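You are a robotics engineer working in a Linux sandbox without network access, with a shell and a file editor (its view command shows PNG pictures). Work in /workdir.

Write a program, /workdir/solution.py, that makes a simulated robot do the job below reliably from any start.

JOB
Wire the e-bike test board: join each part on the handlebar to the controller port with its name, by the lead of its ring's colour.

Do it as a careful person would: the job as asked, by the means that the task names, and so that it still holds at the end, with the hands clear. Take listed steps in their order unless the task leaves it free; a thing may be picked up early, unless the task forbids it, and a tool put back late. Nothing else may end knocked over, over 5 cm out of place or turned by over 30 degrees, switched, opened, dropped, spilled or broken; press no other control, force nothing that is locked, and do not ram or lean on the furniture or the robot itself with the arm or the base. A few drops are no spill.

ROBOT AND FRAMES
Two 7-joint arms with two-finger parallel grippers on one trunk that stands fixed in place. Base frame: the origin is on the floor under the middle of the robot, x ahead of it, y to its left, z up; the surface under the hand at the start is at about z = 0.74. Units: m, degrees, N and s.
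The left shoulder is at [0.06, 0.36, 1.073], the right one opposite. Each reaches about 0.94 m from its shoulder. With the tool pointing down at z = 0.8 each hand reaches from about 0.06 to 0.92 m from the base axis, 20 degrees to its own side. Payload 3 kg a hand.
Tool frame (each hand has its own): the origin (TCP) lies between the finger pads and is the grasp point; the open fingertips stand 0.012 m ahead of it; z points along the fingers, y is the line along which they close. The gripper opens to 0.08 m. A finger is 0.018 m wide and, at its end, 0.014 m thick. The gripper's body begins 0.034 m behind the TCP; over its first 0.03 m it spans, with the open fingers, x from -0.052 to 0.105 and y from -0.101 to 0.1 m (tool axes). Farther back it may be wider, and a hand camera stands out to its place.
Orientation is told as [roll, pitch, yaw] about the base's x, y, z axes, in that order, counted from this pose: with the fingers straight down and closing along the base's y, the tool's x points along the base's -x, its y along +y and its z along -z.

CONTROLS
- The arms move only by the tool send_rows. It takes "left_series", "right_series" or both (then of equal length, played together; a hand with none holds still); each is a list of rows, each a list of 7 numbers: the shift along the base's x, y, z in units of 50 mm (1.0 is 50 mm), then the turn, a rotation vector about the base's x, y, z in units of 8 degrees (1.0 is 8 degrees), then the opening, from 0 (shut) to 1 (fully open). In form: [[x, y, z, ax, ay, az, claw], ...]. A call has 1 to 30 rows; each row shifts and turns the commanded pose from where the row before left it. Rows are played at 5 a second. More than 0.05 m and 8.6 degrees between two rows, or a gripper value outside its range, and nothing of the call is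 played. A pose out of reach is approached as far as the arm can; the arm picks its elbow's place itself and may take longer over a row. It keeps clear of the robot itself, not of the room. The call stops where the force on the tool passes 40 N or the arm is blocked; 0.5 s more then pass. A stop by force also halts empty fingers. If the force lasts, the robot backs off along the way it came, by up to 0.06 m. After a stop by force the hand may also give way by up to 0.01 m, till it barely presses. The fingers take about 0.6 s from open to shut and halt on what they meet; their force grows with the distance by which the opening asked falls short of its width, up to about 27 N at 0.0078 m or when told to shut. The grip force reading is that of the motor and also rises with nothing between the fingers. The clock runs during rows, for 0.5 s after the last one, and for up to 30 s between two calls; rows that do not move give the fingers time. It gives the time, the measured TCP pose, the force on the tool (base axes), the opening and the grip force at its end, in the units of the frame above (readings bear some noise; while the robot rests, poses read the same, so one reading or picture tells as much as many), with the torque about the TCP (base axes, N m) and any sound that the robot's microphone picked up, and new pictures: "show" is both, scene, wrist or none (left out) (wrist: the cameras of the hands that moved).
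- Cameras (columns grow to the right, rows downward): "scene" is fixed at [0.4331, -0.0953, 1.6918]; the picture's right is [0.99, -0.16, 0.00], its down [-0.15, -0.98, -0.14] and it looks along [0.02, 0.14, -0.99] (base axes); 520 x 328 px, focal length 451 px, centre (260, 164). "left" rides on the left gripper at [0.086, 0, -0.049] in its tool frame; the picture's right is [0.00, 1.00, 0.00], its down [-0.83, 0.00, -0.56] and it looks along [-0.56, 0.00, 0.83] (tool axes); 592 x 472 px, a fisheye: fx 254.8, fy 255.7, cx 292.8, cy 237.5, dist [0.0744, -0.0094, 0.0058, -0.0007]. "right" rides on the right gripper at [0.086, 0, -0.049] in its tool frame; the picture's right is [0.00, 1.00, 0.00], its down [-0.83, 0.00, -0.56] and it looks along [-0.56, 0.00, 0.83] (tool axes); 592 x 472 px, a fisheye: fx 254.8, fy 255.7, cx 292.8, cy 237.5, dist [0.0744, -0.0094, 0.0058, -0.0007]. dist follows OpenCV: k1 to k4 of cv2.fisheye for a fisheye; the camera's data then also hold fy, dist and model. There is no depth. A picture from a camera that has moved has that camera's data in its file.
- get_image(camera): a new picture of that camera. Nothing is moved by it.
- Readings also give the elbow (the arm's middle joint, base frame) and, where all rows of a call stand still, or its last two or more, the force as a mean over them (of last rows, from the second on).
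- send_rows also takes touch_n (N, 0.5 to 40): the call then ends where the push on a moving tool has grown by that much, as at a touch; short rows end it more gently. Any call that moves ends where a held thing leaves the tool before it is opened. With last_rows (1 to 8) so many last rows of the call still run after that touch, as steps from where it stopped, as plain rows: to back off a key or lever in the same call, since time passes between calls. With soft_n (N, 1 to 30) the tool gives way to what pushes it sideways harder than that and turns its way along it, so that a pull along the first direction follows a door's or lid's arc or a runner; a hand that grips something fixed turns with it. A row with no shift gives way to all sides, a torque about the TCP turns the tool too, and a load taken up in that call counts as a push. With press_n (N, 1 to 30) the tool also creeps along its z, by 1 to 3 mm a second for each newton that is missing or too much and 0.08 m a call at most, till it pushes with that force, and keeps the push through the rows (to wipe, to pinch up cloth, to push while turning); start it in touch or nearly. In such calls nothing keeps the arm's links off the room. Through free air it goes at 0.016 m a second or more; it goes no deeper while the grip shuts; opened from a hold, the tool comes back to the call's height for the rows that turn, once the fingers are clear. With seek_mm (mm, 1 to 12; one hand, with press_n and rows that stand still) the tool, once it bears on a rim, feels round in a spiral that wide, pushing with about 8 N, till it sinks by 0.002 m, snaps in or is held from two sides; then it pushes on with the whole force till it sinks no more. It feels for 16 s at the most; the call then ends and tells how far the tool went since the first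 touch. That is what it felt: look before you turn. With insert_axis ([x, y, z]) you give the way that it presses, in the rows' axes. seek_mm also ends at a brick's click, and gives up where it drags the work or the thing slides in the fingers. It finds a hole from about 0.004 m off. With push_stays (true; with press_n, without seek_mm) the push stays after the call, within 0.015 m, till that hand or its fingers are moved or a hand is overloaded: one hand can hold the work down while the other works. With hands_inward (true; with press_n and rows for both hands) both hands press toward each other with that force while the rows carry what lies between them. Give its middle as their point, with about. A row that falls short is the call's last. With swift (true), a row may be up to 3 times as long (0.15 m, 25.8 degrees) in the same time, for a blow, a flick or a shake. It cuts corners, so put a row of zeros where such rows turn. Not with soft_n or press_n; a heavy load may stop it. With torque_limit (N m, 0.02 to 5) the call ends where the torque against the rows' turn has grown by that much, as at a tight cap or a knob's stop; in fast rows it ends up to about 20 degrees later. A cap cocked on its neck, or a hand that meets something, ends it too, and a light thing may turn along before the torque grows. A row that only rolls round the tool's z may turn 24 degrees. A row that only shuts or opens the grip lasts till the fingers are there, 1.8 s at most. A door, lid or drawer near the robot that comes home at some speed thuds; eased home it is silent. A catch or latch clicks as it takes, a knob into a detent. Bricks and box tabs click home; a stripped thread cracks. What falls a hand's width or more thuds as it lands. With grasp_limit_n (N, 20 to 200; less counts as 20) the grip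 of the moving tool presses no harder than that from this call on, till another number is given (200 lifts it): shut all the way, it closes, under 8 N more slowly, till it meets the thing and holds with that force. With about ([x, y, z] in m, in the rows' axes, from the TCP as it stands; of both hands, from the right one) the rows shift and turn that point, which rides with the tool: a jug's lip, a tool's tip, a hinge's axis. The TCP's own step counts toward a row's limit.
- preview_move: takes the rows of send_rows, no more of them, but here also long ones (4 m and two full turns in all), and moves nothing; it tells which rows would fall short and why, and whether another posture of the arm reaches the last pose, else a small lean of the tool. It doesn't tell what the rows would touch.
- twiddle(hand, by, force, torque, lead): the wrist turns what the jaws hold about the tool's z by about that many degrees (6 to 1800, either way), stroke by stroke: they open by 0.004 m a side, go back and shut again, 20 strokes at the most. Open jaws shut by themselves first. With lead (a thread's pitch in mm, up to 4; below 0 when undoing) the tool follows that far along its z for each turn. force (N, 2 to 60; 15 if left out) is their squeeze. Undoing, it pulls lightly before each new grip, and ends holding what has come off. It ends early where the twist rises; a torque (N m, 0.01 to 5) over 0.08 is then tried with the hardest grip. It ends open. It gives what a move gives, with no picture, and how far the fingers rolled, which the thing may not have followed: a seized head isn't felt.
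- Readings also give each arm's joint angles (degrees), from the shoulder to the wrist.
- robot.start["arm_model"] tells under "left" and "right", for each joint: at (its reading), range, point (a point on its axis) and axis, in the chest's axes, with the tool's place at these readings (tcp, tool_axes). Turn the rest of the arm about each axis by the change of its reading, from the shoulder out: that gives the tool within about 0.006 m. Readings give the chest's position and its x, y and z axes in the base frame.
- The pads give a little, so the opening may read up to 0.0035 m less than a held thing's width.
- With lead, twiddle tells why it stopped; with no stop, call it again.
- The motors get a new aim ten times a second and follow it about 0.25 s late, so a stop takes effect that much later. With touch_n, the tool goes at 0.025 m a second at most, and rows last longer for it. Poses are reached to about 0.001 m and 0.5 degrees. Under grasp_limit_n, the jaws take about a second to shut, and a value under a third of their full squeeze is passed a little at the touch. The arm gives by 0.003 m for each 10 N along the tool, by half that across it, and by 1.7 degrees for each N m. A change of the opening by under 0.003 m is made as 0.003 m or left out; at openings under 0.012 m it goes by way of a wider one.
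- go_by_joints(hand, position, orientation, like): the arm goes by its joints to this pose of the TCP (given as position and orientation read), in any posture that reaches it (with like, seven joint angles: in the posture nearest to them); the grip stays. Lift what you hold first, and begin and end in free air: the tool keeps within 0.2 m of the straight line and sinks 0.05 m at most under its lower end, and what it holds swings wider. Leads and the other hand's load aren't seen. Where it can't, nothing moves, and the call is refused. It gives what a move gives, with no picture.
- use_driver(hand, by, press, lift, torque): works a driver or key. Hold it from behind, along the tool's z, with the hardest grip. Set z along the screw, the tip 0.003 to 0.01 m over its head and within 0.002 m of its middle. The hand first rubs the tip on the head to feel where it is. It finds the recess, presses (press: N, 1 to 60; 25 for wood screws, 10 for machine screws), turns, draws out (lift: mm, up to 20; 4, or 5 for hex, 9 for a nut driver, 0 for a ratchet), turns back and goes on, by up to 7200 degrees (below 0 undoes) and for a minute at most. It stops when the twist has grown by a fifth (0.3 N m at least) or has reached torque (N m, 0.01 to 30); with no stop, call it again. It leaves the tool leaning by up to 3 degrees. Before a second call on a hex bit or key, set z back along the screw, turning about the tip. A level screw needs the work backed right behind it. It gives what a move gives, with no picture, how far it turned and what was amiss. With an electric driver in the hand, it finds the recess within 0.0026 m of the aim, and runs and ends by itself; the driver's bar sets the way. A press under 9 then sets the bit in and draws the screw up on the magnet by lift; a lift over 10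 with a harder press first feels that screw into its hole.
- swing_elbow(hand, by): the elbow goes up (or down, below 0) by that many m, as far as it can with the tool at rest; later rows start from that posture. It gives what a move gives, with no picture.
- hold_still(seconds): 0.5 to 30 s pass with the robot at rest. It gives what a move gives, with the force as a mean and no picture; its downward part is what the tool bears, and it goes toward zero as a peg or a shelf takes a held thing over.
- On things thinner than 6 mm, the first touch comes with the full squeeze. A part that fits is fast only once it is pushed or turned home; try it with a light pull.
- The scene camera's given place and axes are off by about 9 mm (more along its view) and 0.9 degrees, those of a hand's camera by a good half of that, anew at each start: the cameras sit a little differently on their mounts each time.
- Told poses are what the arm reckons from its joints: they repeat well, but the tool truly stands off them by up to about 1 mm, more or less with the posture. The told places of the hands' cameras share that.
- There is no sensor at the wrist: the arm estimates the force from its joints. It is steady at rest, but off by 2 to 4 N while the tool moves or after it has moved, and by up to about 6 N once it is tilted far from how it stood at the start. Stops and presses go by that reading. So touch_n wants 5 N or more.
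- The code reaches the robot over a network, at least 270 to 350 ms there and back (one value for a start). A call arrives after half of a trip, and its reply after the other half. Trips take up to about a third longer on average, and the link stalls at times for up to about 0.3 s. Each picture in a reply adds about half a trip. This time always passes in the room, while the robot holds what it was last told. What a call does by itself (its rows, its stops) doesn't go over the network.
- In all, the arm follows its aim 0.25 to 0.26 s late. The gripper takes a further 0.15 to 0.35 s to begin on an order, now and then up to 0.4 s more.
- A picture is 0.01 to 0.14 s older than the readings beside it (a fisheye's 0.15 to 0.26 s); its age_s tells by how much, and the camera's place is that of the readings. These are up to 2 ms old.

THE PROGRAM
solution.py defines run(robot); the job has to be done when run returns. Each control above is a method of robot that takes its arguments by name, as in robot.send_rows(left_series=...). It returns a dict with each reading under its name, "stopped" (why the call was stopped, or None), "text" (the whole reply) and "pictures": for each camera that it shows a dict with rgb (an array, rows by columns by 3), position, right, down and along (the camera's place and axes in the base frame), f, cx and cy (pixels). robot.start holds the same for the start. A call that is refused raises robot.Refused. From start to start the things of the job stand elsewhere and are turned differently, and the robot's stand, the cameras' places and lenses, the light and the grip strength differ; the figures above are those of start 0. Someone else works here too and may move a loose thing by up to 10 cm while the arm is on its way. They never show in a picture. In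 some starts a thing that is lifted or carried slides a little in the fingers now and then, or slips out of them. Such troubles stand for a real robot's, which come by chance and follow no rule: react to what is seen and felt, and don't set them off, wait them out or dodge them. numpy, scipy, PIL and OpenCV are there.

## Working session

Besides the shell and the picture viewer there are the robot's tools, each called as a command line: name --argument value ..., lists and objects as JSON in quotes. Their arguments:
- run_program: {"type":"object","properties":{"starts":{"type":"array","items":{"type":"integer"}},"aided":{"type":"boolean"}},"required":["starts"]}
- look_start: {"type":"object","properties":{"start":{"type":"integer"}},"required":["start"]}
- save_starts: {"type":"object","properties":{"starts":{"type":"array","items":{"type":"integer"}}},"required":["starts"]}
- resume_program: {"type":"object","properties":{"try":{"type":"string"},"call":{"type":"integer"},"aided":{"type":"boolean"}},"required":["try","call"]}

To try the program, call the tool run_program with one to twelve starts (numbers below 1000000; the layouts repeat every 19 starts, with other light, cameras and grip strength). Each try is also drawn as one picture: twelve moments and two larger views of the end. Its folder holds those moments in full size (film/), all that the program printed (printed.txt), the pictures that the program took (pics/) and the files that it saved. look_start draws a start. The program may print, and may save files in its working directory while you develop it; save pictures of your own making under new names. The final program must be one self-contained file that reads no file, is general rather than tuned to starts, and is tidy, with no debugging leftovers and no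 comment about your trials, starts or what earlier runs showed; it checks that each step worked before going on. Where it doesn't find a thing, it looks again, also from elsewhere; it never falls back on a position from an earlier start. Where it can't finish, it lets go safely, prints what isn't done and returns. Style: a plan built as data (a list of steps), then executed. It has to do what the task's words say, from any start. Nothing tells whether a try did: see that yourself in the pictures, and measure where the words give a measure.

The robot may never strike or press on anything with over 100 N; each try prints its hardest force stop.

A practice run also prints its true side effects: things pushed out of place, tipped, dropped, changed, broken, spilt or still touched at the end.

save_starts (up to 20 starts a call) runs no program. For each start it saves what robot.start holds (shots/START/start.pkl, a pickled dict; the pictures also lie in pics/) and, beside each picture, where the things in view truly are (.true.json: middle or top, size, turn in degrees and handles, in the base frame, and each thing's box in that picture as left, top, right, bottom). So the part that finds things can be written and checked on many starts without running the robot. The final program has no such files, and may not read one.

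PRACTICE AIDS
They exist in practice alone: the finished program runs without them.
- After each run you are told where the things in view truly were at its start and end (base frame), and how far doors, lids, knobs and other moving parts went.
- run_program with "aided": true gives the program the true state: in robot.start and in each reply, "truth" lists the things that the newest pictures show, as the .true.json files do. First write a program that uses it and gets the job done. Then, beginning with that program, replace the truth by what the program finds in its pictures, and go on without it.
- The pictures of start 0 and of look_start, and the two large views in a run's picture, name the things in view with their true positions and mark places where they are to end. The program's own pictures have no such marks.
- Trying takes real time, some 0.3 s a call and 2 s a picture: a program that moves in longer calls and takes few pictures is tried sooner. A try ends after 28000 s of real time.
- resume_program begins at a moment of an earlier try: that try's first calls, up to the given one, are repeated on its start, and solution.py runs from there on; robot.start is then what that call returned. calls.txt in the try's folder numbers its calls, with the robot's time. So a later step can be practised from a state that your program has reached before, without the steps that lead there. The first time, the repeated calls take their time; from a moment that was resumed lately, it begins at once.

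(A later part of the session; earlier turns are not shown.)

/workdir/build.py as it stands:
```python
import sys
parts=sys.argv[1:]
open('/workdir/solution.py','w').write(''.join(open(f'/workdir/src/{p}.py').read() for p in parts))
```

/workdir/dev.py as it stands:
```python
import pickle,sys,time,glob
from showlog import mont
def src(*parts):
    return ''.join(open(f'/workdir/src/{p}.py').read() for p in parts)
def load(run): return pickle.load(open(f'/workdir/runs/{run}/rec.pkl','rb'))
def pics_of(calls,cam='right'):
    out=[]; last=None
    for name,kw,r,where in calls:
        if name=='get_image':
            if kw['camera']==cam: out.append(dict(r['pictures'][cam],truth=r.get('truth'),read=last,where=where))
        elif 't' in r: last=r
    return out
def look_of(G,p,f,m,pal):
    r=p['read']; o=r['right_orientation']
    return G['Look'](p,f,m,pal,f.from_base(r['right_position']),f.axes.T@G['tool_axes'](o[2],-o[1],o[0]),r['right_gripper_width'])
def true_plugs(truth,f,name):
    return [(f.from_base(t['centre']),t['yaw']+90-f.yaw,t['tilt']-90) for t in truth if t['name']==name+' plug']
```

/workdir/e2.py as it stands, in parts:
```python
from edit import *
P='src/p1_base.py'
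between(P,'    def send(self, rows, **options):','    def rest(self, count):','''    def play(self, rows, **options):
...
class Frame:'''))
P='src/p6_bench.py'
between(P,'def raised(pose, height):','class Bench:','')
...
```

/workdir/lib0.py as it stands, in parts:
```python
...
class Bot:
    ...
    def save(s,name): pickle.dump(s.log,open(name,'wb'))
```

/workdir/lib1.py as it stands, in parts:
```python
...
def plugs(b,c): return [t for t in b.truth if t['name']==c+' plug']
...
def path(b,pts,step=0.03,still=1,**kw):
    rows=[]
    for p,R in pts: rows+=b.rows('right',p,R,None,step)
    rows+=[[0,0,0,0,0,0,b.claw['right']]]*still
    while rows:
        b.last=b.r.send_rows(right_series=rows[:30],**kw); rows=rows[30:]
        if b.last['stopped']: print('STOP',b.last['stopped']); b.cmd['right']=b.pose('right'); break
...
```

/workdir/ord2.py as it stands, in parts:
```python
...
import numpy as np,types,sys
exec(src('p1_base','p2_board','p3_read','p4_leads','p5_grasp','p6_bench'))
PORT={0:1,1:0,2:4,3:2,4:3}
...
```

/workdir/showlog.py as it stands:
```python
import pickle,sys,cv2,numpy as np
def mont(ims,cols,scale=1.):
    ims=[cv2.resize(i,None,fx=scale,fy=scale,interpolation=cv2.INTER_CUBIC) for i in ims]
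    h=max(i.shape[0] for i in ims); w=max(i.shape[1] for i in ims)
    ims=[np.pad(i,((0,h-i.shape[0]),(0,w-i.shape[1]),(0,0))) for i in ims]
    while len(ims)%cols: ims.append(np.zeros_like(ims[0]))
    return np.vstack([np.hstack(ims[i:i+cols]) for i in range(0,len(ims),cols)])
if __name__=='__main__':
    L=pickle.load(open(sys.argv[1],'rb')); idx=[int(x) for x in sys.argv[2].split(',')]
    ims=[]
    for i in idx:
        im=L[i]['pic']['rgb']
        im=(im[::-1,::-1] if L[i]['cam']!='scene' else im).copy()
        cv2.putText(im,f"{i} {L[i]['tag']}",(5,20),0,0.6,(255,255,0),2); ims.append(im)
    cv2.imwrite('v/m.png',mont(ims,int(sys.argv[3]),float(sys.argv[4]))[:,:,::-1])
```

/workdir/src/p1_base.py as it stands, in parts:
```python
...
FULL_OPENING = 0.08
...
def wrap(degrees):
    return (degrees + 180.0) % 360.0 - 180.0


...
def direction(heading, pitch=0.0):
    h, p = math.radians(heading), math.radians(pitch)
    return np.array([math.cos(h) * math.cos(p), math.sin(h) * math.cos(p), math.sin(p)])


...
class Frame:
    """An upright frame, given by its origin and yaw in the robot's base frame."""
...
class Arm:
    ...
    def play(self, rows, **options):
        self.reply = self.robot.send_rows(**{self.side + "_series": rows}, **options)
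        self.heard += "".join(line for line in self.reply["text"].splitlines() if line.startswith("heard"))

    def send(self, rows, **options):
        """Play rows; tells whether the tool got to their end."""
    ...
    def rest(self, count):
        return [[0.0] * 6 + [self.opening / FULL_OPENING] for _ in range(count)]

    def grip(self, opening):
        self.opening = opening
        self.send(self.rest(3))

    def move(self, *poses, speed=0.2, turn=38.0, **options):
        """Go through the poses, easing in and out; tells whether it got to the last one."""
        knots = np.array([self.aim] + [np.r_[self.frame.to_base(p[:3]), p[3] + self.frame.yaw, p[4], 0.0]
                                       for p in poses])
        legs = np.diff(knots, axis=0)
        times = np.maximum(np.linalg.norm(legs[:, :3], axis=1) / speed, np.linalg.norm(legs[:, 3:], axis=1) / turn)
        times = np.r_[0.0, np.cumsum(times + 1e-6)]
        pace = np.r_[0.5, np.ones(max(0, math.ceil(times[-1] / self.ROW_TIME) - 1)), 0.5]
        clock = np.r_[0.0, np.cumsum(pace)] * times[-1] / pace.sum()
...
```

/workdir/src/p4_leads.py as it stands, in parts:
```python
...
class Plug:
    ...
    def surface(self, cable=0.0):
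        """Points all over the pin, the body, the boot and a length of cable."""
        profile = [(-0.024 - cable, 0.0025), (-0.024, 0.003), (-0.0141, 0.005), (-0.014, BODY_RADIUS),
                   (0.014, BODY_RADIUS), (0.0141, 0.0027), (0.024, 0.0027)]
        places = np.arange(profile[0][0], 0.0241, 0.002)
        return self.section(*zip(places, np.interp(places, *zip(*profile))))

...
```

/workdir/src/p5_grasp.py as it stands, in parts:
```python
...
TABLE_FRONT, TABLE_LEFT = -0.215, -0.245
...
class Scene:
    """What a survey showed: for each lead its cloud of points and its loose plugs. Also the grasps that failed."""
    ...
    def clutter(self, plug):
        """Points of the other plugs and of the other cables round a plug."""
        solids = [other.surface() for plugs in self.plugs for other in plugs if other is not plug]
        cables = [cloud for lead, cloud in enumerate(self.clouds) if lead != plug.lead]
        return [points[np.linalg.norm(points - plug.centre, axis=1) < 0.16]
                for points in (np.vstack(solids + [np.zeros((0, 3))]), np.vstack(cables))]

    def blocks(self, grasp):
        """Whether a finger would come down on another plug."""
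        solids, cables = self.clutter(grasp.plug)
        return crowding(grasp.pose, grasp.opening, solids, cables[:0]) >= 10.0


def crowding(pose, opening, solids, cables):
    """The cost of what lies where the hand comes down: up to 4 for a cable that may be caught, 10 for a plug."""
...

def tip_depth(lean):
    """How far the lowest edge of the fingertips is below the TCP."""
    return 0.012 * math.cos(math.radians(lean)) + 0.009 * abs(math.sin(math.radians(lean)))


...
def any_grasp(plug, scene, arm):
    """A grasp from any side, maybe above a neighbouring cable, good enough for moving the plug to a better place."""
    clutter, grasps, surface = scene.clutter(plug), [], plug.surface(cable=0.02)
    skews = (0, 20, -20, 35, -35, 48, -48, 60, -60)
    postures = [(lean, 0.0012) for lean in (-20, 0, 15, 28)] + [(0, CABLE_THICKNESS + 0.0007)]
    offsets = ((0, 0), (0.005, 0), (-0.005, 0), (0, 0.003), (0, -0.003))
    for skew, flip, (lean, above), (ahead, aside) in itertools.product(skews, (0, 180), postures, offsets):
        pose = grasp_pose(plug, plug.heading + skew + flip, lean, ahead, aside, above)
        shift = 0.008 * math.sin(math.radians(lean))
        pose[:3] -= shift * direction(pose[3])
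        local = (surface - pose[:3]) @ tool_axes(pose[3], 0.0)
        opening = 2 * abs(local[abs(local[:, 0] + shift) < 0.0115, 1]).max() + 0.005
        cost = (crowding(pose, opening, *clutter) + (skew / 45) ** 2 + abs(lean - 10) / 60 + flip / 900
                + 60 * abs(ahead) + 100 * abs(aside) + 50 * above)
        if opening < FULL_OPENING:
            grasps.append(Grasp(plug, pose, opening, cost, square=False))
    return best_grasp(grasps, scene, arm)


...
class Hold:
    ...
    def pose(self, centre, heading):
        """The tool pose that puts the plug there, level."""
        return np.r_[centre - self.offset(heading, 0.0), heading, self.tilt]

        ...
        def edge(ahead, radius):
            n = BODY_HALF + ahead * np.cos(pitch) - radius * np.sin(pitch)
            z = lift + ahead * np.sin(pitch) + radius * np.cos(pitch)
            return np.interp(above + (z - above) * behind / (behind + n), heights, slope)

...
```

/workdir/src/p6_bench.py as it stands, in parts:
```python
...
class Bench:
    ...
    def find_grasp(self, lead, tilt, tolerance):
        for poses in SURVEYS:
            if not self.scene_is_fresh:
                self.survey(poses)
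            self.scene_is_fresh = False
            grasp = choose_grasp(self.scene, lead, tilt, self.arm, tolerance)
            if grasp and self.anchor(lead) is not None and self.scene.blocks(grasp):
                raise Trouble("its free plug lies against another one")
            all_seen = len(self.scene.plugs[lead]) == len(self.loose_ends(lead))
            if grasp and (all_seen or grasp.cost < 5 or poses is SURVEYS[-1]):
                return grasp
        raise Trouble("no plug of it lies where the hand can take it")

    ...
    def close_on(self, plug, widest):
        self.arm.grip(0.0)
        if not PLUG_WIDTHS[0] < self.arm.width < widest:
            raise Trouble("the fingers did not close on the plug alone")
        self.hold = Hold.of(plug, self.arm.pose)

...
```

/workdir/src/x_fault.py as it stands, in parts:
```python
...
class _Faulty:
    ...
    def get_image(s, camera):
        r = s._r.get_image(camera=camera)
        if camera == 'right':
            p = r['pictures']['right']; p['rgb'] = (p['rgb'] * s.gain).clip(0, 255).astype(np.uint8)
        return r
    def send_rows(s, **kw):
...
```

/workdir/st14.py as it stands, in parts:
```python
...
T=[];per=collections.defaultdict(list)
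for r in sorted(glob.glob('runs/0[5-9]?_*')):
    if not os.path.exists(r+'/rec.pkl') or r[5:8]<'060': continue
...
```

resume_program --try "073_start1022" --call 54 --aided true

```text
start 1022: the program ran to its end; ended at 130 s after 2 calls; force stops 0; side effects: eb orange lead a on the floor; eb blue lead a is still touched; picture: runs/074_start1022/film.png
truly, at the start (base frame, m): orange lead middle [0.529, -0.148, 0.744]; orange plug middle [0.418, -0.01, 0.746], turned 38.0 degrees; orange plug middle [0.648, -0.28, 0.746], turned -138.0 degrees; yellow lead middle [0.563, 0.007, 0.743]; yellow plug middle [0.432, 0.126, 0.746], turned 45.0 degrees; yellow plug middle [0.681, -0.122, 0.747], turned -145.0 degrees; green lead middle [0.464, -0.073, 0.743]; green plug middle [0.328, 0.039, 0.746], turned 45.0 degrees; green plug middle [0.606, -0.178, 0.746], turned -130.0 degrees; blue lead middle [0.556, -0.116, 0.743]; blue plug middle [0.438, 0.017, 0.746], turned 42.0 degrees; blue plug middle [0.675, -0.248, 0.746], turned -139.0 degrees; red lead middle [0.656, -0.083, 0.743]; red plug middle [0.538, 0.048, 0.747], turned 36.0 degrees; red plug middle [0.782, -0.208, 0.746], turned -135.0 degrees
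truly, at the end (base frame, m): orange lead middle [0.191, -0.012, 0.047]; orange plug middle [0.29, -0.152, 0.01], turned 38.0 degrees; orange plug middle [0.094, 0.136, 0.052], turned -148.0 degrees; yellow lead middle [0.563, 0.007, 0.743]; yellow plug middle [0.432, 0.126, 0.746], turned 45.0 degrees; yellow plug middle [0.681, -0.122, 0.747], turned -145.0 degrees; green lead middle [0.46, -0.082, 0.743]; green plug middle [0.331, 0.035, 0.747], turned 39.0 degrees; green plug middle [0.608, -0.179, 0.747], turned -123.0 degrees; blue lead middle [0.596, -0.154, 0.759]; blue plug middle [0.676, -0.276, 0.746], turned -73.0 degrees; blue plug middle [0.598, 0.011, 0.78], turned -44.0 degrees; red lead middle [0.656, -0.083, 0.743]; red plug middle [0.538, 0.048, 0.747], turned 36.0 degrees; red plug middle [0.782, -0.208, 0.746], turned -135.0 degrees; thirteen-tooth cog middle [1.082, -0.311, 0.761], turned -45.0 degrees
[255.0, -168.0, 16.0] [-0.3, -15.0, 18.4] 0.0119 None
[('orange plug', [-102.0, -346.0, -730.0]), ('orange plug', [-444.0, -281.0, -688.0]), ('blue plug', [259.0, -161.0, 6.0]), ('blue plug', [1.0, -13.0, 40.0])]
[('orange plug', [-102.0, -346.0, -730.0]), ('orange plug', [-444.0, -281.0, -688.0]), ('blue plug', [259.0, -161.0, 6.0]), ('blue plug', [1.0, -13.0, 40.0])]
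```

resume_program --try "073_start1022" --call 55 --aided true

```text
start 1022: the program ran to its end; ended at 132 s after 2 calls; force stops 0; side effects: eb orange lead a on the floor; eb blue lead a is still touched; picture: runs/075_start1022/film.png
truly, at the start (base frame, m): orange lead middle [0.529, -0.148, 0.744]; orange plug middle [0.418, -0.01, 0.746], turned 38.0 degrees; orange plug middle [0.648, -0.28, 0.746], turned -138.0 degrees; yellow lead middle [0.563, 0.007, 0.743]; yellow plug middle [0.432, 0.126, 0.746], turned 45.0 degrees; yellow plug middle [0.681, -0.122, 0.747], turned -145.0 degrees; green lead middle [0.464, -0.073, 0.743]; green plug middle [0.328, 0.039, 0.746], turned 45.0 degrees; green plug middle [0.606, -0.178, 0.746], turned -130.0 degrees; blue lead middle [0.556, -0.116, 0.743]; blue plug middle [0.438, 0.017, 0.746], turned 42.0 degrees; blue plug middle [0.675, -0.248, 0.746], turned -139.0 degrees; red lead middle [0.656, -0.083, 0.743]; red plug middle [0.538, 0.048, 0.747], turned 36.0 degrees; red plug middle [0.782, -0.208, 0.746], turned -135.0 degrees
truly, at the end (base frame, m): orange lead middle [0.191, -0.012, 0.047]; orange plug middle [0.29, -0.152, 0.01], turned 38.0 degrees; orange plug middle [0.094, 0.136, 0.052], turned -148.0 degrees; yellow lead middle [0.563, 0.007, 0.743]; yellow plug middle [0.432, 0.126, 0.746], turned 45.0 degrees; yellow plug middle [0.681, -0.122, 0.747], turned -145.0 degrees; green lead middle [0.46, -0.082, 0.743]; green plug middle [0.331, 0.035, 0.747], turned 39.0 degrees; green plug middle [0.608, -0.179, 0.747], turned -123.0 degrees; blue lead middle [0.595, -0.154, 0.776]; blue plug middle [0.675, -0.277, 0.781], turned -72.0 degrees; blue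 plug middle [0.598, 0.011, 0.78], turned -44.0 degrees; red lead middle [0.656, -0.083, 0.743]; red plug middle [0.538, 0.048, 0.747], turned 36.0 degrees; red plug middle [0.782, -0.208, 0.746], turned -135.0 degrees; thirteen-tooth cog middle [1.082, -0.311, 0.761], turned -45.0 degrees
[255.0, -168.0, 50.0] [-0.3, -14.9, 18.4] 0.0119 None
[('orange plug', [-102.0, -346.0, -730.0]), ('orange plug', [-444.0, -281.0, -688.0]), ('blue plug', [259.0, -163.0, 41.0]), ('blue plug', [1.0, -13.0, 40.0])]
[('orange plug', [-102.0, -346.0, -730.0]), ('orange plug', [-444.0, -281.0, -688.0]), ('blue plug', [259.0, -163.0, 41.0]), ('blue plug', [1.0, -13.0, 40.0])]
```

```bash
cd /workdir && cp final_073.py solution.py && ls runs | tail -3
```

```text
073_start1029
074_start1022
075_start1022
```

```bash
cd /workdir && cat > probe.py <<'E'
import numpy as np
def run(robot):
    c, s = np.cos(np.radians(-45)), np.sin(np.radians(-45)); A = np.array([[c, -s, 0], [s, c, 0], [0, 0, 1]])
    B = lambda p: ((np.array(p) - (0.6071, 0.0209, 0.74)) @ A * 1e3).round().tolist()
    st = robot.start
    print(B(st['right_position']), st['right_orientation'], st['right_gripper_width'], st.get('stopped'), st['right_ft_force'])
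    r = robot.get_image(camera='right')
    print([(t['name'], B(t['centre']), round(t['yaw'] + 135)) for t in r['truth'] if t['name'] in ('orange plug', 'blue plug')])
E
cp probe.py solution.py
```

```text
(no output)
```

resume_program --try "073_start1022" --call 52 --aided true

```text
start 1022: the program ran to its end; ended at 125 s after 1 calls; force stops 0; side effects: none; picture: runs/076_start1022/film.png
truly, at the start (base frame, m): orange lead middle [0.529, -0.148, 0.744]; orange plug middle [0.418, -0.01, 0.746], turned 38.0 degrees; orange plug middle [0.648, -0.28, 0.746], turned -138.0 degrees; yellow lead middle [0.563, 0.007, 0.743]; yellow plug middle [0.432, 0.126, 0.746], turned 45.0 degrees; yellow plug middle [0.681, -0.122, 0.747], turned -145.0 degrees; green lead middle [0.464, -0.073, 0.743]; green plug middle [0.328, 0.039, 0.746], turned 45.0 degrees; green plug middle [0.606, -0.178, 0.746], turned -130.0 degrees; blue lead middle [0.556, -0.116, 0.743]; blue plug middle [0.438, 0.017, 0.746], turned 42.0 degrees; blue plug middle [0.675, -0.248, 0.746], turned -139.0 degrees; red lead middle [0.656, -0.083, 0.743]; red plug middle [0.538, 0.048, 0.747], turned 36.0 degrees; red plug middle [0.782, -0.208, 0.746], turned -135.0 degrees
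truly, at the end (base frame, m): orange lead middle [0.529, -0.148, 0.744]; orange plug middle [0.418, -0.01, 0.746], turned 38.0 degrees; orange plug middle [0.648, -0.28, 0.746], turned -137.0 degrees; yellow lead middle [0.563, 0.007, 0.743]; yellow plug middle [0.432, 0.126, 0.746], turned 45.0 degrees; yellow plug middle [0.681, -0.122, 0.747], turned -145.0 degrees; green lead middle [0.464, -0.073, 0.743]; green plug middle [0.329, 0.04, 0.747], turned 45.0 degrees; green plug middle [0.606, -0.178, 0.747], turned -129.0 degrees; blue lead middle [0.576, -0.136, 0.752]; blue plug middle [0.668, -0.276, 0.747], turned -132.0 degrees; blue plug middle [0.598, 0.011, 0.78], turned -45.0 degrees; red lead middle [0.656, -0.083, 0.743]; red plug middle [0.538, 0.048, 0.747], turned 36.0 degrees; red plug middle [0.782, -0.208, 0.746], turned -135.0 degrees; thirteen-tooth cog middle [1.082, -0.311, 0.761], turned -45.0 degrees
[255.0, -168.0, 19.0] [-0.3, -14.9, 18.4] 0.0551 None [-0.6, 0.3, 0.9]
[('orange plug', [-112.0, -156.0, 6.0], 173), ('orange plug', [242.0, -184.0, 6.0], -2), ('blue plug', [253.0, -167.0, 7.0], 3), ('blue plug', [1.0, -13.0, 40.0], 90)]
```

resume_program --try "073_start1022" --call 53 --aided true

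```text
start 1022: the program ran to its end; ended at 127 s after 1 calls; force stops 0; side effects: none; picture: runs/077_start1022/film.png
truly, at the start (base frame, m): orange lead middle [0.529, -0.148, 0.744]; orange plug middle [0.418, -0.01, 0.746], turned 38.0 degrees; orange plug middle [0.648, -0.28, 0.746], turned -138.0 degrees; yellow lead middle [0.563, 0.007, 0.743]; yellow plug middle [0.432, 0.126, 0.746], turned 45.0 degrees; yellow plug middle [0.681, -0.122, 0.747], turned -145.0 degrees; green lead middle [0.464, -0.073, 0.743]; green plug middle [0.328, 0.039, 0.746], turned 45.0 degrees; green plug middle [0.606, -0.178, 0.746], turned -130.0 degrees; blue lead middle [0.556, -0.116, 0.743]; blue plug middle [0.438, 0.017, 0.746], turned 42.0 degrees; blue plug middle [0.675, -0.248, 0.746], turned -139.0 degrees; red lead middle [0.656, -0.083, 0.743]; red plug middle [0.538, 0.048, 0.747], turned 36.0 degrees; red plug middle [0.782, -0.208, 0.746], turned -135.0 degrees
truly, at the end (base frame, m): orange lead middle [0.529, -0.148, 0.744]; orange plug middle [0.418, -0.01, 0.746], turned 38.0 degrees; orange plug middle [0.648, -0.28, 0.746], turned -137.0 degrees; yellow lead middle [0.563, 0.007, 0.743]; yellow plug middle [0.432, 0.126, 0.746], turned 45.0 degrees; yellow plug middle [0.681, -0.122, 0.747], turned -145.0 degrees; green lead middle [0.464, -0.073, 0.743]; green plug middle [0.329, 0.04, 0.747], turned 45.0 degrees; green plug middle [0.606, -0.178, 0.747], turned -129.0 degrees; blue lead middle [0.576, -0.136, 0.752]; blue plug middle [0.668, -0.276, 0.747], turned -132.0 degrees; blue plug middle [0.598, 0.011, 0.78], turned -45.0 degrees; red lead middle [0.656, -0.083, 0.743]; red plug middle [0.538,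 0.048, 0.747], turned 36.0 degrees; red plug middle [0.782, -0.208, 0.746], turned -135.0 degrees; thirteen-tooth cog middle [1.082, -0.311, 0.761], turned -45.0 degrees
[255.0, -168.0, 15.0] [-0.3, -14.9, 18.4] 0.0551 None [-0.3, 0.2, 0.6]
[('orange plug', [-112.0, -156.0, 6.0], 173), ('orange plug', [242.0, -184.0, 6.0], -2), ('blue plug', [253.0, -167.0, 7.0], 3), ('blue plug', [1.0, -13.0, 40.0], 90)]
```

```bash
cd /workdir && cp final_073.py solution.py && python - <<'E'
from PIL import Image
import glob
fs=['runs/073_start1022/pics/066_right.png']+[sorted(glob.glob(f'runs/{r}/pics/*_right.png'))[-1] for r in ('076_start1022','077_start1022')]
m=Image.new('RGB',(592*3,472))
for k,f in enumerate(fs): m.paste(Image.open(f).convert('RGB').rotate(180),(592*k,0))
m.save('v/m.png')
E
```

```text
(no output)
```

View /workdir/v/m.png

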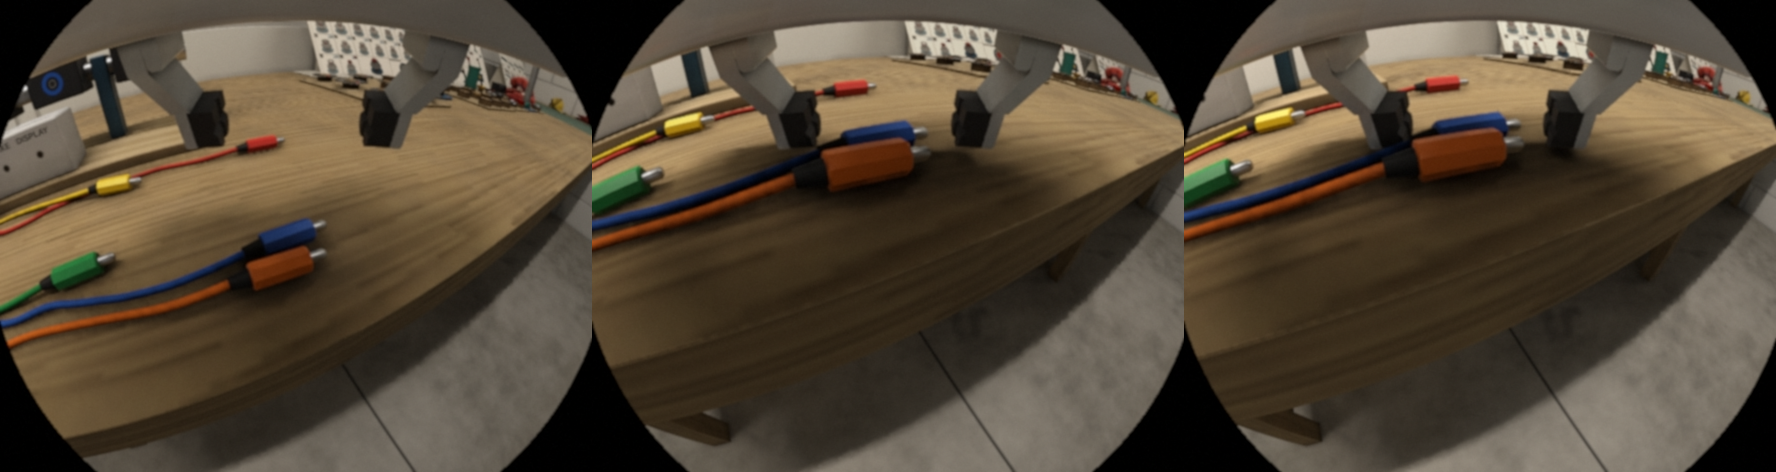

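```bash
cd /workdir && cat > solution.py <<'E'
import numpy as np
def run(robot):
    c, s = np.cos(np.radians(-45)), np.sin(np.radians(-45)); A = np.array([[c, -s, 0], [s, c, 0], [0, 0, 1]])
    B = lambda p: ((np.array(p) - (0.6071, 0.0209, 0.74)) @ A * 1e3).round().tolist()
    for ws in ([51, 47, 43, 39], [35, 31, 27], [23, 19, 15], [0, 0]):
        st = robot.send_rows(right_series=[[0] * 6 + [w / 80] for w in ws])
        r = robot.get_image(camera='right')
        print(st['t'], st['right_gripper_width'], [(t['name'][0], B(t['centre']), round(t['yaw'] + 135)) for t in r['truth'] if t['name'] in ('orange plug', 'blue plug')])
E
cat > st15.py <<'E'
from dev import *
import numpy as np,glob,os
exec(src('p1_base','p2_board','p3_read','p4_leads','p5_grasp'))
names=['orange','yellow','green','blue','red']
def swept(plug,pose,points,rear=0.045):
    skew=wrap(2*(pose[3]-plug.heading))/2
    if not len(points): return 9
    lines=np.vstack([plug.centre+np.arange(-rear,0.025,0.003)[:,None]*direction(plug.heading+k*skew) for k in np.linspace(0.25,1,6)])
    return np.linalg.norm(points[:,None,:2]-lines[:,:2],axis=2).min()
tot=0
for r in sorted(glob.glob('runs/0[5-9]?_*')):
    if not os.path.exists(r+'/rec.pkl') or r[5:8]<'055': continue
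    try: st,calls,notes=load(os.path.basename(r))
    except Exception: continue
    scene=None
    for n in notes:
        if n[1]=='scene':
            d=n[2]; f=Frame(*n[3])
            scene=Scene(d['clouds'],[[Plug(**p) for p in ps] for ps in d['plugs']],[])
        if n[1]=='hover' and scene and not n[2]['square']:
            g=n[2]; i=n[0]; lead=g['plug']['lead']
            if not scene.plugs[lead]: continue
            plug=min(scene.plugs[lead],key=lambda p:np.linalg.norm(p.centre-g['plug']['centre']))
            tot+=1; skew=wrap(2*(g['pose'][3]-plug.heading))/2
            if abs(skew)<10: continue
            before=calls[i-1][2].get('truth'); after=next((c[2].get('truth') for c in calls[i:] if c[0]=='get_image'),None)
            out=[]
            for l in range(5):
                if l==lead: continue
                ds=swept(plug,g['pose'],np.vstack([p.surface() for p in scene.plugs[l]]+[np.ones((1,3))]))
                low=scene.clouds[l][scene.clouds[l][:,2]<0.015]; dc=swept(plug,g['pose'],low[np.linalg.norm(low-plug.centre,axis=1)<0.1])
                mv=''
                if before and after:
                    a,b=true_plugs(before,f,names[l]),true_plugs(after,f,names[l])
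                    if len(a)==len(b)==2:
                        k=max(range(2),key=lambda k:np.linalg.norm(a[k][0]-b[k][0])); dv=(b[k][0]-a[k][0])*1e3
                        if np.linalg.norm(dv)>8: mv=f'moved{dv[:2].round().astype(int).tolist()} n0={a[k][0][1]*1e3:.0f}'
                if min(ds,dc)<0.006 or mv: out.append(f'{names[l][0]} plug{min(ds*1e3,99):.0f} cable{min(dc*1e3,99):.0f} {mv}')
            if out: print(r[5:].replace('_start',':'),i,names[lead][0],len(scene.plugs[lead]),(plug.centre[:2]*1e3).round().astype(int).tolist(),'skew',round(skew),'|',' | '.join(out))
print(tot)
E
python st15.py
```

```text
055:307 234 y 2 [197, -38] skew -20 | o plug99 cable1  | r plug74 cable34 moved[18, -7] n0=-29
056:303 39 r 2 [116, -34] skew 60 | o plug99 cable0  | y plug91 cable0 
056:307 185 y 2 [196, -38] skew 48 | o plug99 cable1  | r plug83 cable1 moved[19, -12] n0=-29
057:320 161 y 2 [165, -43] skew -48 | o plug73 cable4 moved[32, 16] n0=-42 | b plug98 cable0 moved[138, -45] n0=-30 | r plug44 cable0 
057:320 178 y 2 [-23, -62] skew 20 | o plug11 cable1  | r plug13 cable1 
057:320 218 b 1 [246, -143] skew -20 | o plug0 cable1 moved[3, 35] n0=-142 | r plug79 cable1 
057:323 71 g 1 [59, -39] skew -60 | y plug71 cable1 
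057:323 100 g 1 [60, -38] skew -60 | y plug56 cable0  | r plug99 cable0 
057:323 292 b 1 [246, -116] skew -48 | o plug84 cable0  | y plug0 cable0 moved[0, 24] n0=-101 | r plug2 cable3 moved[-1, 16] n0=-78
057:328 172 y 1 [180, -111] skew 60 | o plug76 cable0  | b plug0 cable1 moved[18, -10] n0=-129 | r plug0 cable1 moved[-11, 13] n0=-82
057:329 267 y 2 [159, -48] skew -35 | g plug99 cable5 
065:202 21 y 2 [-211, -47] skew 20 | b plug45 cable50 moved[0, -11] n0=-36
065:202 71 y 1 [175, -95] skew 35 | o plug63 cable0  | b plug3 cable3  | r plug52 cable0 
065:327 106 o 1 [227, -129] skew 60 | y plug0 cable0 moved[5, -26] n0=-146
065:700 183 y 2 [150, -39] skew -35 | r plug59 cable1 
065:98 185 y 2 [196, -39] skew -35 | r plug72 cable30 moved[9, 4] n0=-28
067:711 87 y 1 [180, -134] skew -20 | o plug33 cable3  | b plug0 cable0 moved[-2, 25] n0=-125
067:713 39 y 2 [120, -33] skew 48 | b plug99 cable99 moved[23, 12] n0=-129
067:713 86 y 1 [163, -125] skew 60 | o plug93 cable0  | b plug73 cable1  | r plug0 cable2 moved[-4, 20] n0=-104
067:715 21 y 2 [-211, -47] skew 20 | b plug45 cable51 moved[-2, -12] n0=-18
067:715 39 y 2 [120, -23] skew 60 | b plug89 cable0 moved[8, -4] n0=-30
067:715 194 b 1 [230, -99] skew 48 | r plug9 cable0 
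067:717 105 o 1 [217, -128] skew 35 | r plug2 cable3 
067:717 193 b 1 [239, -126] skew 35 | r plug2 cable2 
067:719 183 y 2 [150, -39] skew -35 | r plug59 cable1 
068:730 39 y 2 [156, -33] skew 48 | o plug99 cable99 moved[75, -1] n0=-154
068:730 87 y 1 [179, -110] skew 35 | o plug99 cable0  | b plug0 cable0 moved[6, -19] n0=-130 | r plug0 cable0 moved[-1, 40] n0=-102
068:730 104 y 1 [166, -131] skew 48 | o plug99 cable0  | g plug0 cable0 moved[0, -20] n0=-168 | b plug0 cable0 moved[11, -29] n0=-149
068:731 117 b 1 [253, -133] skew 35 | g plug0 cable2 
068:731 159 y 2 [162, -51] skew -20 | o plug67 cable13 moved[25, 2] n0=-39
068:731 247 o 2 [295, -93] skew 35 | g plug0 cable1 moved[-3, -57] n0=-111 | r plug46 cable51 moved[-4, -36] n0=-94
068:732 39 y 2 [119, -34] skew 48 | b plug99 cable99 moved[32, 12] n0=-131
068:732 86 y 1 [173, -121] skew -48 | o plug76 cable1  | r plug0 cable0 moved[-16, 82] n0=-105
068:733 192 y 2 [166, -36] skew -35 | r plug70 cable6 moved[9, 1] n0=-99
068:734 21 y 2 [-211, -46] skew 20 | b plug45 cable51 moved[-2, -12] n0=-37
068:734 71 y 1 [188, -21] skew 48 | b plug10 cable14 moved[6, -22] n0=-78
068:734 106 y 1 [170, -126] skew 48 | o plug46 cable0  | g plug5 cable6  | b plug5 cable13  | r plug46 cable0 
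068:736 105 o 1 [218, -124] skew 35 | r plug1 cable1 
068:736 193 b 1 [243, -126] skew 48 | r plug1 cable1 
068:737 242 y 2 [152, -48] skew -35 | o plug99 cable1  | r plug86 cable1 moved[8, -4] n0=-30
070:1015 86 y 1 [179, -111] skew 20 | o plug52 cable1  | b plug0 cable0 moved[3, -16] n0=-127 | r plug0 cable0 moved[3, 17] n0=-101
070:1015 104 y 1 [163, -124] skew 48 | o plug63 cable0  | g plug0 cable0 moved[1, -17] n0=-166 | b plug0 cable1 moved[22, -15] n0=-142 | r plug23 cable1 
070:1019 21 y 2 [-211, -47] skew 20 | b plug45 cable51 moved[1, -15] n0=-17
071:1015 154 y 1 [187, -123] skew 35 | o plug9 cable6 moved[13, -45] n0=-162 | b plug0 cable0 moved[14, -41] n0=-143 | r plug4 cable4 
071:1015 195 o 1 [191, -206] skew -60 | b plug0 cable0 moved[13, 12] n0=-184
071:1015 266 b 1 [238, -124] skew 48 | r plug2 cable10 
138
```

resume_program --try "073_start1022" --call 53 --aided true

```text
start 1022: the program ran to its end; ended at 137 s after 8 calls; force stops 0; side effects: eb blue lead a is still touched; picture: runs/078_start1022/film.png
truly, at the start (base frame, m): orange lead middle [0.529, -0.148, 0.744]; orange plug middle [0.418, -0.01, 0.746], turned 38.0 degrees; orange plug middle [0.648, -0.28, 0.746], turned -138.0 degrees; yellow lead middle [0.563, 0.007, 0.743]; yellow plug middle [0.432, 0.126, 0.746], turned 45.0 degrees; yellow plug middle [0.681, -0.122, 0.747], turned -145.0 degrees; green lead middle [0.464, -0.073, 0.743]; green plug middle [0.328, 0.039, 0.746], turned 45.0 degrees; green plug middle [0.606, -0.178, 0.746], turned -130.0 degrees; blue lead middle [0.556, -0.116, 0.743]; blue plug middle [0.438, 0.017, 0.746], turned 42.0 degrees; blue plug middle [0.675, -0.248, 0.746], turned -139.0 degrees; red lead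 middle [0.656, -0.083, 0.743]; red plug middle [0.538, 0.048, 0.747], turned 36.0 degrees; red plug middle [0.782, -0.208, 0.746], turned -135.0 degrees
truly, at the end (base frame, m): orange lead middle [0.528, -0.157, 0.744]; orange plug middle [0.422, -0.014, 0.747], turned 39.0 degrees; orange plug middle [0.633, -0.301, 0.747], turned -144.0 degrees; yellow lead middle [0.563, 0.007, 0.743]; yellow plug middle [0.432, 0.126, 0.746], turned 45.0 degrees; yellow plug middle [0.681, -0.122, 0.747], turned -145.0 degrees; green lead middle [0.464, -0.073, 0.743]; green plug middle [0.328, 0.04, 0.747], turned 45.0 degrees; green plug middle [0.606, -0.178, 0.747], turned -129.0 degrees; blue lead middle [0.594, -0.154, 0.759]; blue plug middle [0.673, -0.277, 0.747], turned -73.0 degrees; blue plug middle [0.598, 0.011, 0.78], turned -44.0 degrees; red lead middle [0.656, -0.083, 0.743]; red plug middle [0.538, 0.048, 0.747], turned 36.0 degrees; red plug middle [0.782, -0.208, 0.746], turned -135.0 degrees; thirteen-tooth cog middle [1.082, -0.311, 0.761], turned -45.0 degrees
128.8 0.0391 [('o', [-112.0, -156.0, 6.0], 173), ('o', [242.0, -184.0, 6.0], -2), ('b', [254.0, -168.0, 6.0], 4), ('b', [1.0, -13.0, 40.0], 90)]
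132.4 0.0266 [('o', [-111.0, -156.0, 7.0], 173), ('o', [243.0, -190.0, 7.0], -4), ('b', [256.0, -167.0, 7.0], 21), ('b', [1.0, -13.0, 40.0], 90)]
134.1 0.0209 [('o', [-106.0, -156.0, 7.0], 174), ('o', [246.0, -209.0, 7.0], -9), ('b', [256.0, -167.0, 6.0], 42), ('b', [1.0, -13.0, 40.0], 90)]
136.5 0.0121 [('o', [-106.0, -156.0, 7.0], 174), ('o', [246.0, -209.0, 7.0], -9), ('b', [257.0, -164.0, 7.0], 62), ('b', [1.0, -13.0, 40.0], 91)]
```

```bash
cd /workdir && cp final_073.py solution.py
```

```text
(no output)
```

```bash
cd /workdir && python - <<'E'
def sub(p,old,new):
    s=open(p).read(); assert s.count(old)==1,(p,old); open(p,'w').write(s.replace(old,new))
sub('src/p1_base.py','''        self.send(self.rest(3))

''','''        self.send(self.rest(3))

    def shut(self):
        """Shut the grip; from a wide opening in small steps, so that nothing is flicked away."""
        if self.opening > 0.023:
            openings = np.arange(self.opening - 0.004, 0.0135, -0.004).tolist()
            self.play([[0.0] * 6 + [opening / FULL_OPENING] for opening in openings])
        self.grip(0.0)

''')
sub('src/p6_bench.py','''        self.arm.grip(0.0)
''','''        self.arm.shut()
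''')
p='src/p5_grasp.py'
sub(p,'''        """Whether a finger would come down on another plug."""
        solids, cables = self.clutter(grasp.plug)
        return crowding(grasp.pose, grasp.opening, solids, cables[:0]) >= 10.0
''','''        """Whether a finger would come down on another plug, or the grip would shove one toward the table's edge."""
        solids, cables = self.clutter(grasp.plug)
        skew = wrap(2 * (grasp.pose[3] - grasp.plug.heading)) / 2
        return crowding(grasp.pose, grasp.opening, solids, cables[:0]) + shoving(grasp.plug, skew, solids) >= 10.0
''')
sub(p,'''def tip_depth(lean):''','''def shoving(plug, skew, solids):
    """The cost of the plugs that are swept aside as the grip turns this one by `skew`: 10 near the table's edge."""
    if abs(skew) < 5:
        return 0.0
    along = np.arange(-0.045, 0.025, 0.004)[:, None]
    swept = np.vstack([plug.centre + along * direction(plug.heading + part * skew) for part in (0.25, 0.5, 0.75, 1)])
    hit = solids[(np.linalg.norm(solids[:, None, :2] - swept[:, :2], axis=2) < 0.005).any(1)]
    return 10.0 if (hit[:, 1] < min(plug.centre[1], TABLE_FRONT + 0.06)).any() else 0.5 * bool(len(hit))


def tip_depth(lean):''')
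sub(p,'''    skews = (0, 20, -20, 35, -35, 48, -48, 60, -60)
''','''    skews = {skew: (skew / 45) ** 2 + shoving(plug, skew, clutter[0]) for skew in (0, 20, -20, 35, -35, 48, -48, 60, -60)}
''')
sub(p,'''(crowding(pose, opening, *clutter) + (skew / 45) ** 2 + abs(lean - 10)''','''(crowding(pose, opening, *clutter) + skews[skew] + abs(lean - 10)''')
sub(p,'''    skews = {skew: (skew / 45) ** 2 + shoving(plug, skew, clutter[0]) for skew in (0, 20, -20, 35, -35, 48, -48, 60, -60)}
''','''    skews = {skew: (skew / 45) ** 2 + shoving(plug, skew, clutter[0])
             for skew in (0, 20, -20, 35, -35, 48, -48, 60, -60)}
''')
sub('src/p6_bench.py','"its free plug lies against another one"','"its free plug lies too close to another one"')
E
cat > clr2.py <<'E'
# grasp choices at all recorded pinches, old against new rule
from dev import *
import numpy as np,glob,os,types,sys
from multiprocessing import Pool
def env(d):
    G={}; exec(''.join(open(f'/workdir/{d}/{p}.py').read() for p in ('p1_base','p2_board','p3_read','p4_leads','p5_grasp','p6_bench')),G); G['note']=lambda *a:None; return G
envs=[env('src_bak9'),env('src')]
def fmt(G,g,sc):
    if g is None: return 'NONE'
    return f"{'sq' if g.square else 'pinch'} {(g.pose[:2]*1e3).round().astype(int).tolist()} skew{G['wrap'](2*(g.pose[3]-g.plug.heading))/2:.0f}"+(' BLOCKED' if sc.blocks(g) else '')
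def one(r):
    st,calls,notes=load(r); out=[]; d=None
    if 'chest position' not in st: return out
    for n in notes:
        if n[1]=='scene': d=n
        if n[1]=='hover' and not n[2]['square']:
            lead=n[2]['plug']['lead']; res=[]; cs=[]
            for G in envs:
                arm=G['Arm'](types.SimpleNamespace(start=st),'right'); arm.frame=G['Frame'](*d[3]); s=d[2]
                sc=G['Scene'](s['clouds'],[[G['Plug'](**p) for p in ps] for ps in s['plugs']],[],[tuple(map(np.array,f)) for f in s['fixtures']])
                g=G['choose_grasp'](sc,lead,20. if len(sc.plugs[lead])==2 else 28.,arm); res.append(fmt(G,g,sc)); cs.append(g and round(g.cost,1))
            if res[0]!=res[1]: out.append(f"{r} #{n[0]} lead {lead} n{len(sc.plugs[lead])}: {res[0]} c{cs[0]} -> {res[1]} c{cs[1]}")
    return out
if __name__=='__main__':
    runs=[os.path.basename(r) for r in sorted(glob.glob('runs/0[67]?_*')) if os.path.exists(r+'/rec.pkl') and r[5:8]>='063']
    with Pool(2) as p:
        for o in p.imap(one,runs):
            for l in o: print(l,flush=True)
E
time python clr2.py; python ord.py | grep ">"; python build.py p1_base p2_board p3_read p4_leads p5_grasp p6_bench x_resume dev_rec; sed -n 40,46p runs/073_start1022/calls.txt
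```

```text
067_start711 #87 lead 1 n1: pinch [184, -133] skew-20 c4.7 -> pinch [181, -134] skew0 c5.1
067_start717 #105 lead 0 n1: pinch [216, -129] skew35 c2.1 -> pinch [214, -128] skew20 c2.2
068_start730 #104 lead 1 n1: pinch [169, -133] skew48 c3.4 -> sq [162, -131] skew0 BLOCKED c12.1
068_start734 #106 lead 1 n1: pinch [170, -126] skew48 c2.7 -> pinch [172, -123] skew35 c2.8
070_start1015 #104 lead 1 n1: pinch [163, -126] skew48 c2.5 -> sq [160, -125] skew0 BLOCKED c11.2
40 96.6 s send_rows
41 98.2 s send_rows
42 100.5 s send_rows
43 102.5 s go_by_joints
44 104.6 s send_rows
45 104.9 s get_image
46 107.5 s send_rows
real	0m48.362s
user	1m30.549s
sys	0m2.558s
```

```bash
cd /workdir; ls; ls src; wc -l src/*.py solution.py; cat final.py; cat build.py
```

```text
ba0.py
build.py
cal.pkl
cal0.pkl
cal1.py
cal2.py
cal7.pkl
clr.py
clr2.py
coarse.pkl
cset
dev.py
e1.py
e2.py
edit.py
ex1.py
ex10.py
ex2.py
ex3.py
ex4.py
ex5.py
ex6.py
ex7.py
ex8.py
ex9.py
final.py
final_069.py
final_073.py
fs.py
geo.py
hd.py
he.py
he2.py
he3.py
holds.pkl
hov.py
hv.py
layouts.pkl
lib0.py
lib1.py
lock1.py
marg.py
marg2.py
mkset.py
mont.py
mont2.py
new.txt
old.txt
ord.py
ord2.py
pics
probe.py
q.py
rough.pkl
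rough1.py
runs
sb.py
shots
showlog.py
solution.py
src
src_bak1
src_bak2
src_bak3
src_bak4
src_bak5
src_bak6
src_bak7
src_bak8
src_bak9
st.py
st10.py
st11.py
st12.py
st13.py
st14.py
st15.py
st2.py
st3.py
st4.py
st5.py
st6.py
st7.py
st8.py
st9.py
start0
surv.pkl
t1006.py
t_ab.py
t_cal.py
t_cal2.py
t_cal3.py
t_coarse.py
t_col.py
t_gain.py
t_grasp.py
t_hand.py
t_hold.py
t_hold2.py
t_hold3.py
t_hold4.py
t_lean.py
t_plan.py
t_plugs.py
t_read.py
t_scene.py
t_score.py
t_spot.py
t_surv.py
t_surv2.py
t_tail.py
tl.py
tune.py
tune2.py
v
verify.py
vw.py
xb.sh
dev_rec.py
p1_base.py
p2_board.py
p3_read.py
p4_leads.py
p5_grasp.py
p6_bench.py
x_cfg.py
x_dbg.py
x_fault.py
x_high.py
x_ins.py
x_lay.py
x_lay2.py
x_lay3.py
x_lay4.py
x_lay5.py
x_lay6.py
x_lay7.py
x_lay8.py
x_obl.py
x_resume.py
x_rock.py
x_see.py
x_see2.py
x_survey.py
    35 src/dev_rec.py
   264 src/p1_base.py
    89 src/p2_board.py
   109 src/p3_read.py
   228 src/p4_leads.py
   244 src/p5_grasp.py
   570 src/p6_bench.py
     2 src/x_cfg.py
    15 src/x_dbg.py
    26 src/x_fault.py
     9 src/x_high.py
    18 src/x_ins.py
    26 src/x_lay.py
    20 src/x_lay2.py
    25 src/x_lay3.py
    14 src/x_lay4.py
    33 src/x_lay5.py
    37 src/x_lay6.py
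    22 src/x_lay7.py
    18 src/x_lay8.py
    13 src/x_obl.py
    14 src/x_resume.py
    21 src/x_rock.py
    12 src/x_see.py
    17 src/x_see2.py
    30 src/x_survey.py
  1553 solution.py
  3464 total
import re
parts='p1_base p2_board p3_read p4_leads p5_grasp p6_bench'.split()
s=''.join(open(f'/workdir/src/{p}.py').read() for p in parts)
s=''.join(l for l in s.splitlines(True) if not re.match(r'\s*note\(',l))
assert 'note(' not in s
open('/workdir/solution.py','w').write(s)
import sys
parts=sys.argv[1:]
open('/workdir/solution.py','w').write(''.join(open(f'/workdir/src/{p}.py').read() for p in parts))
```

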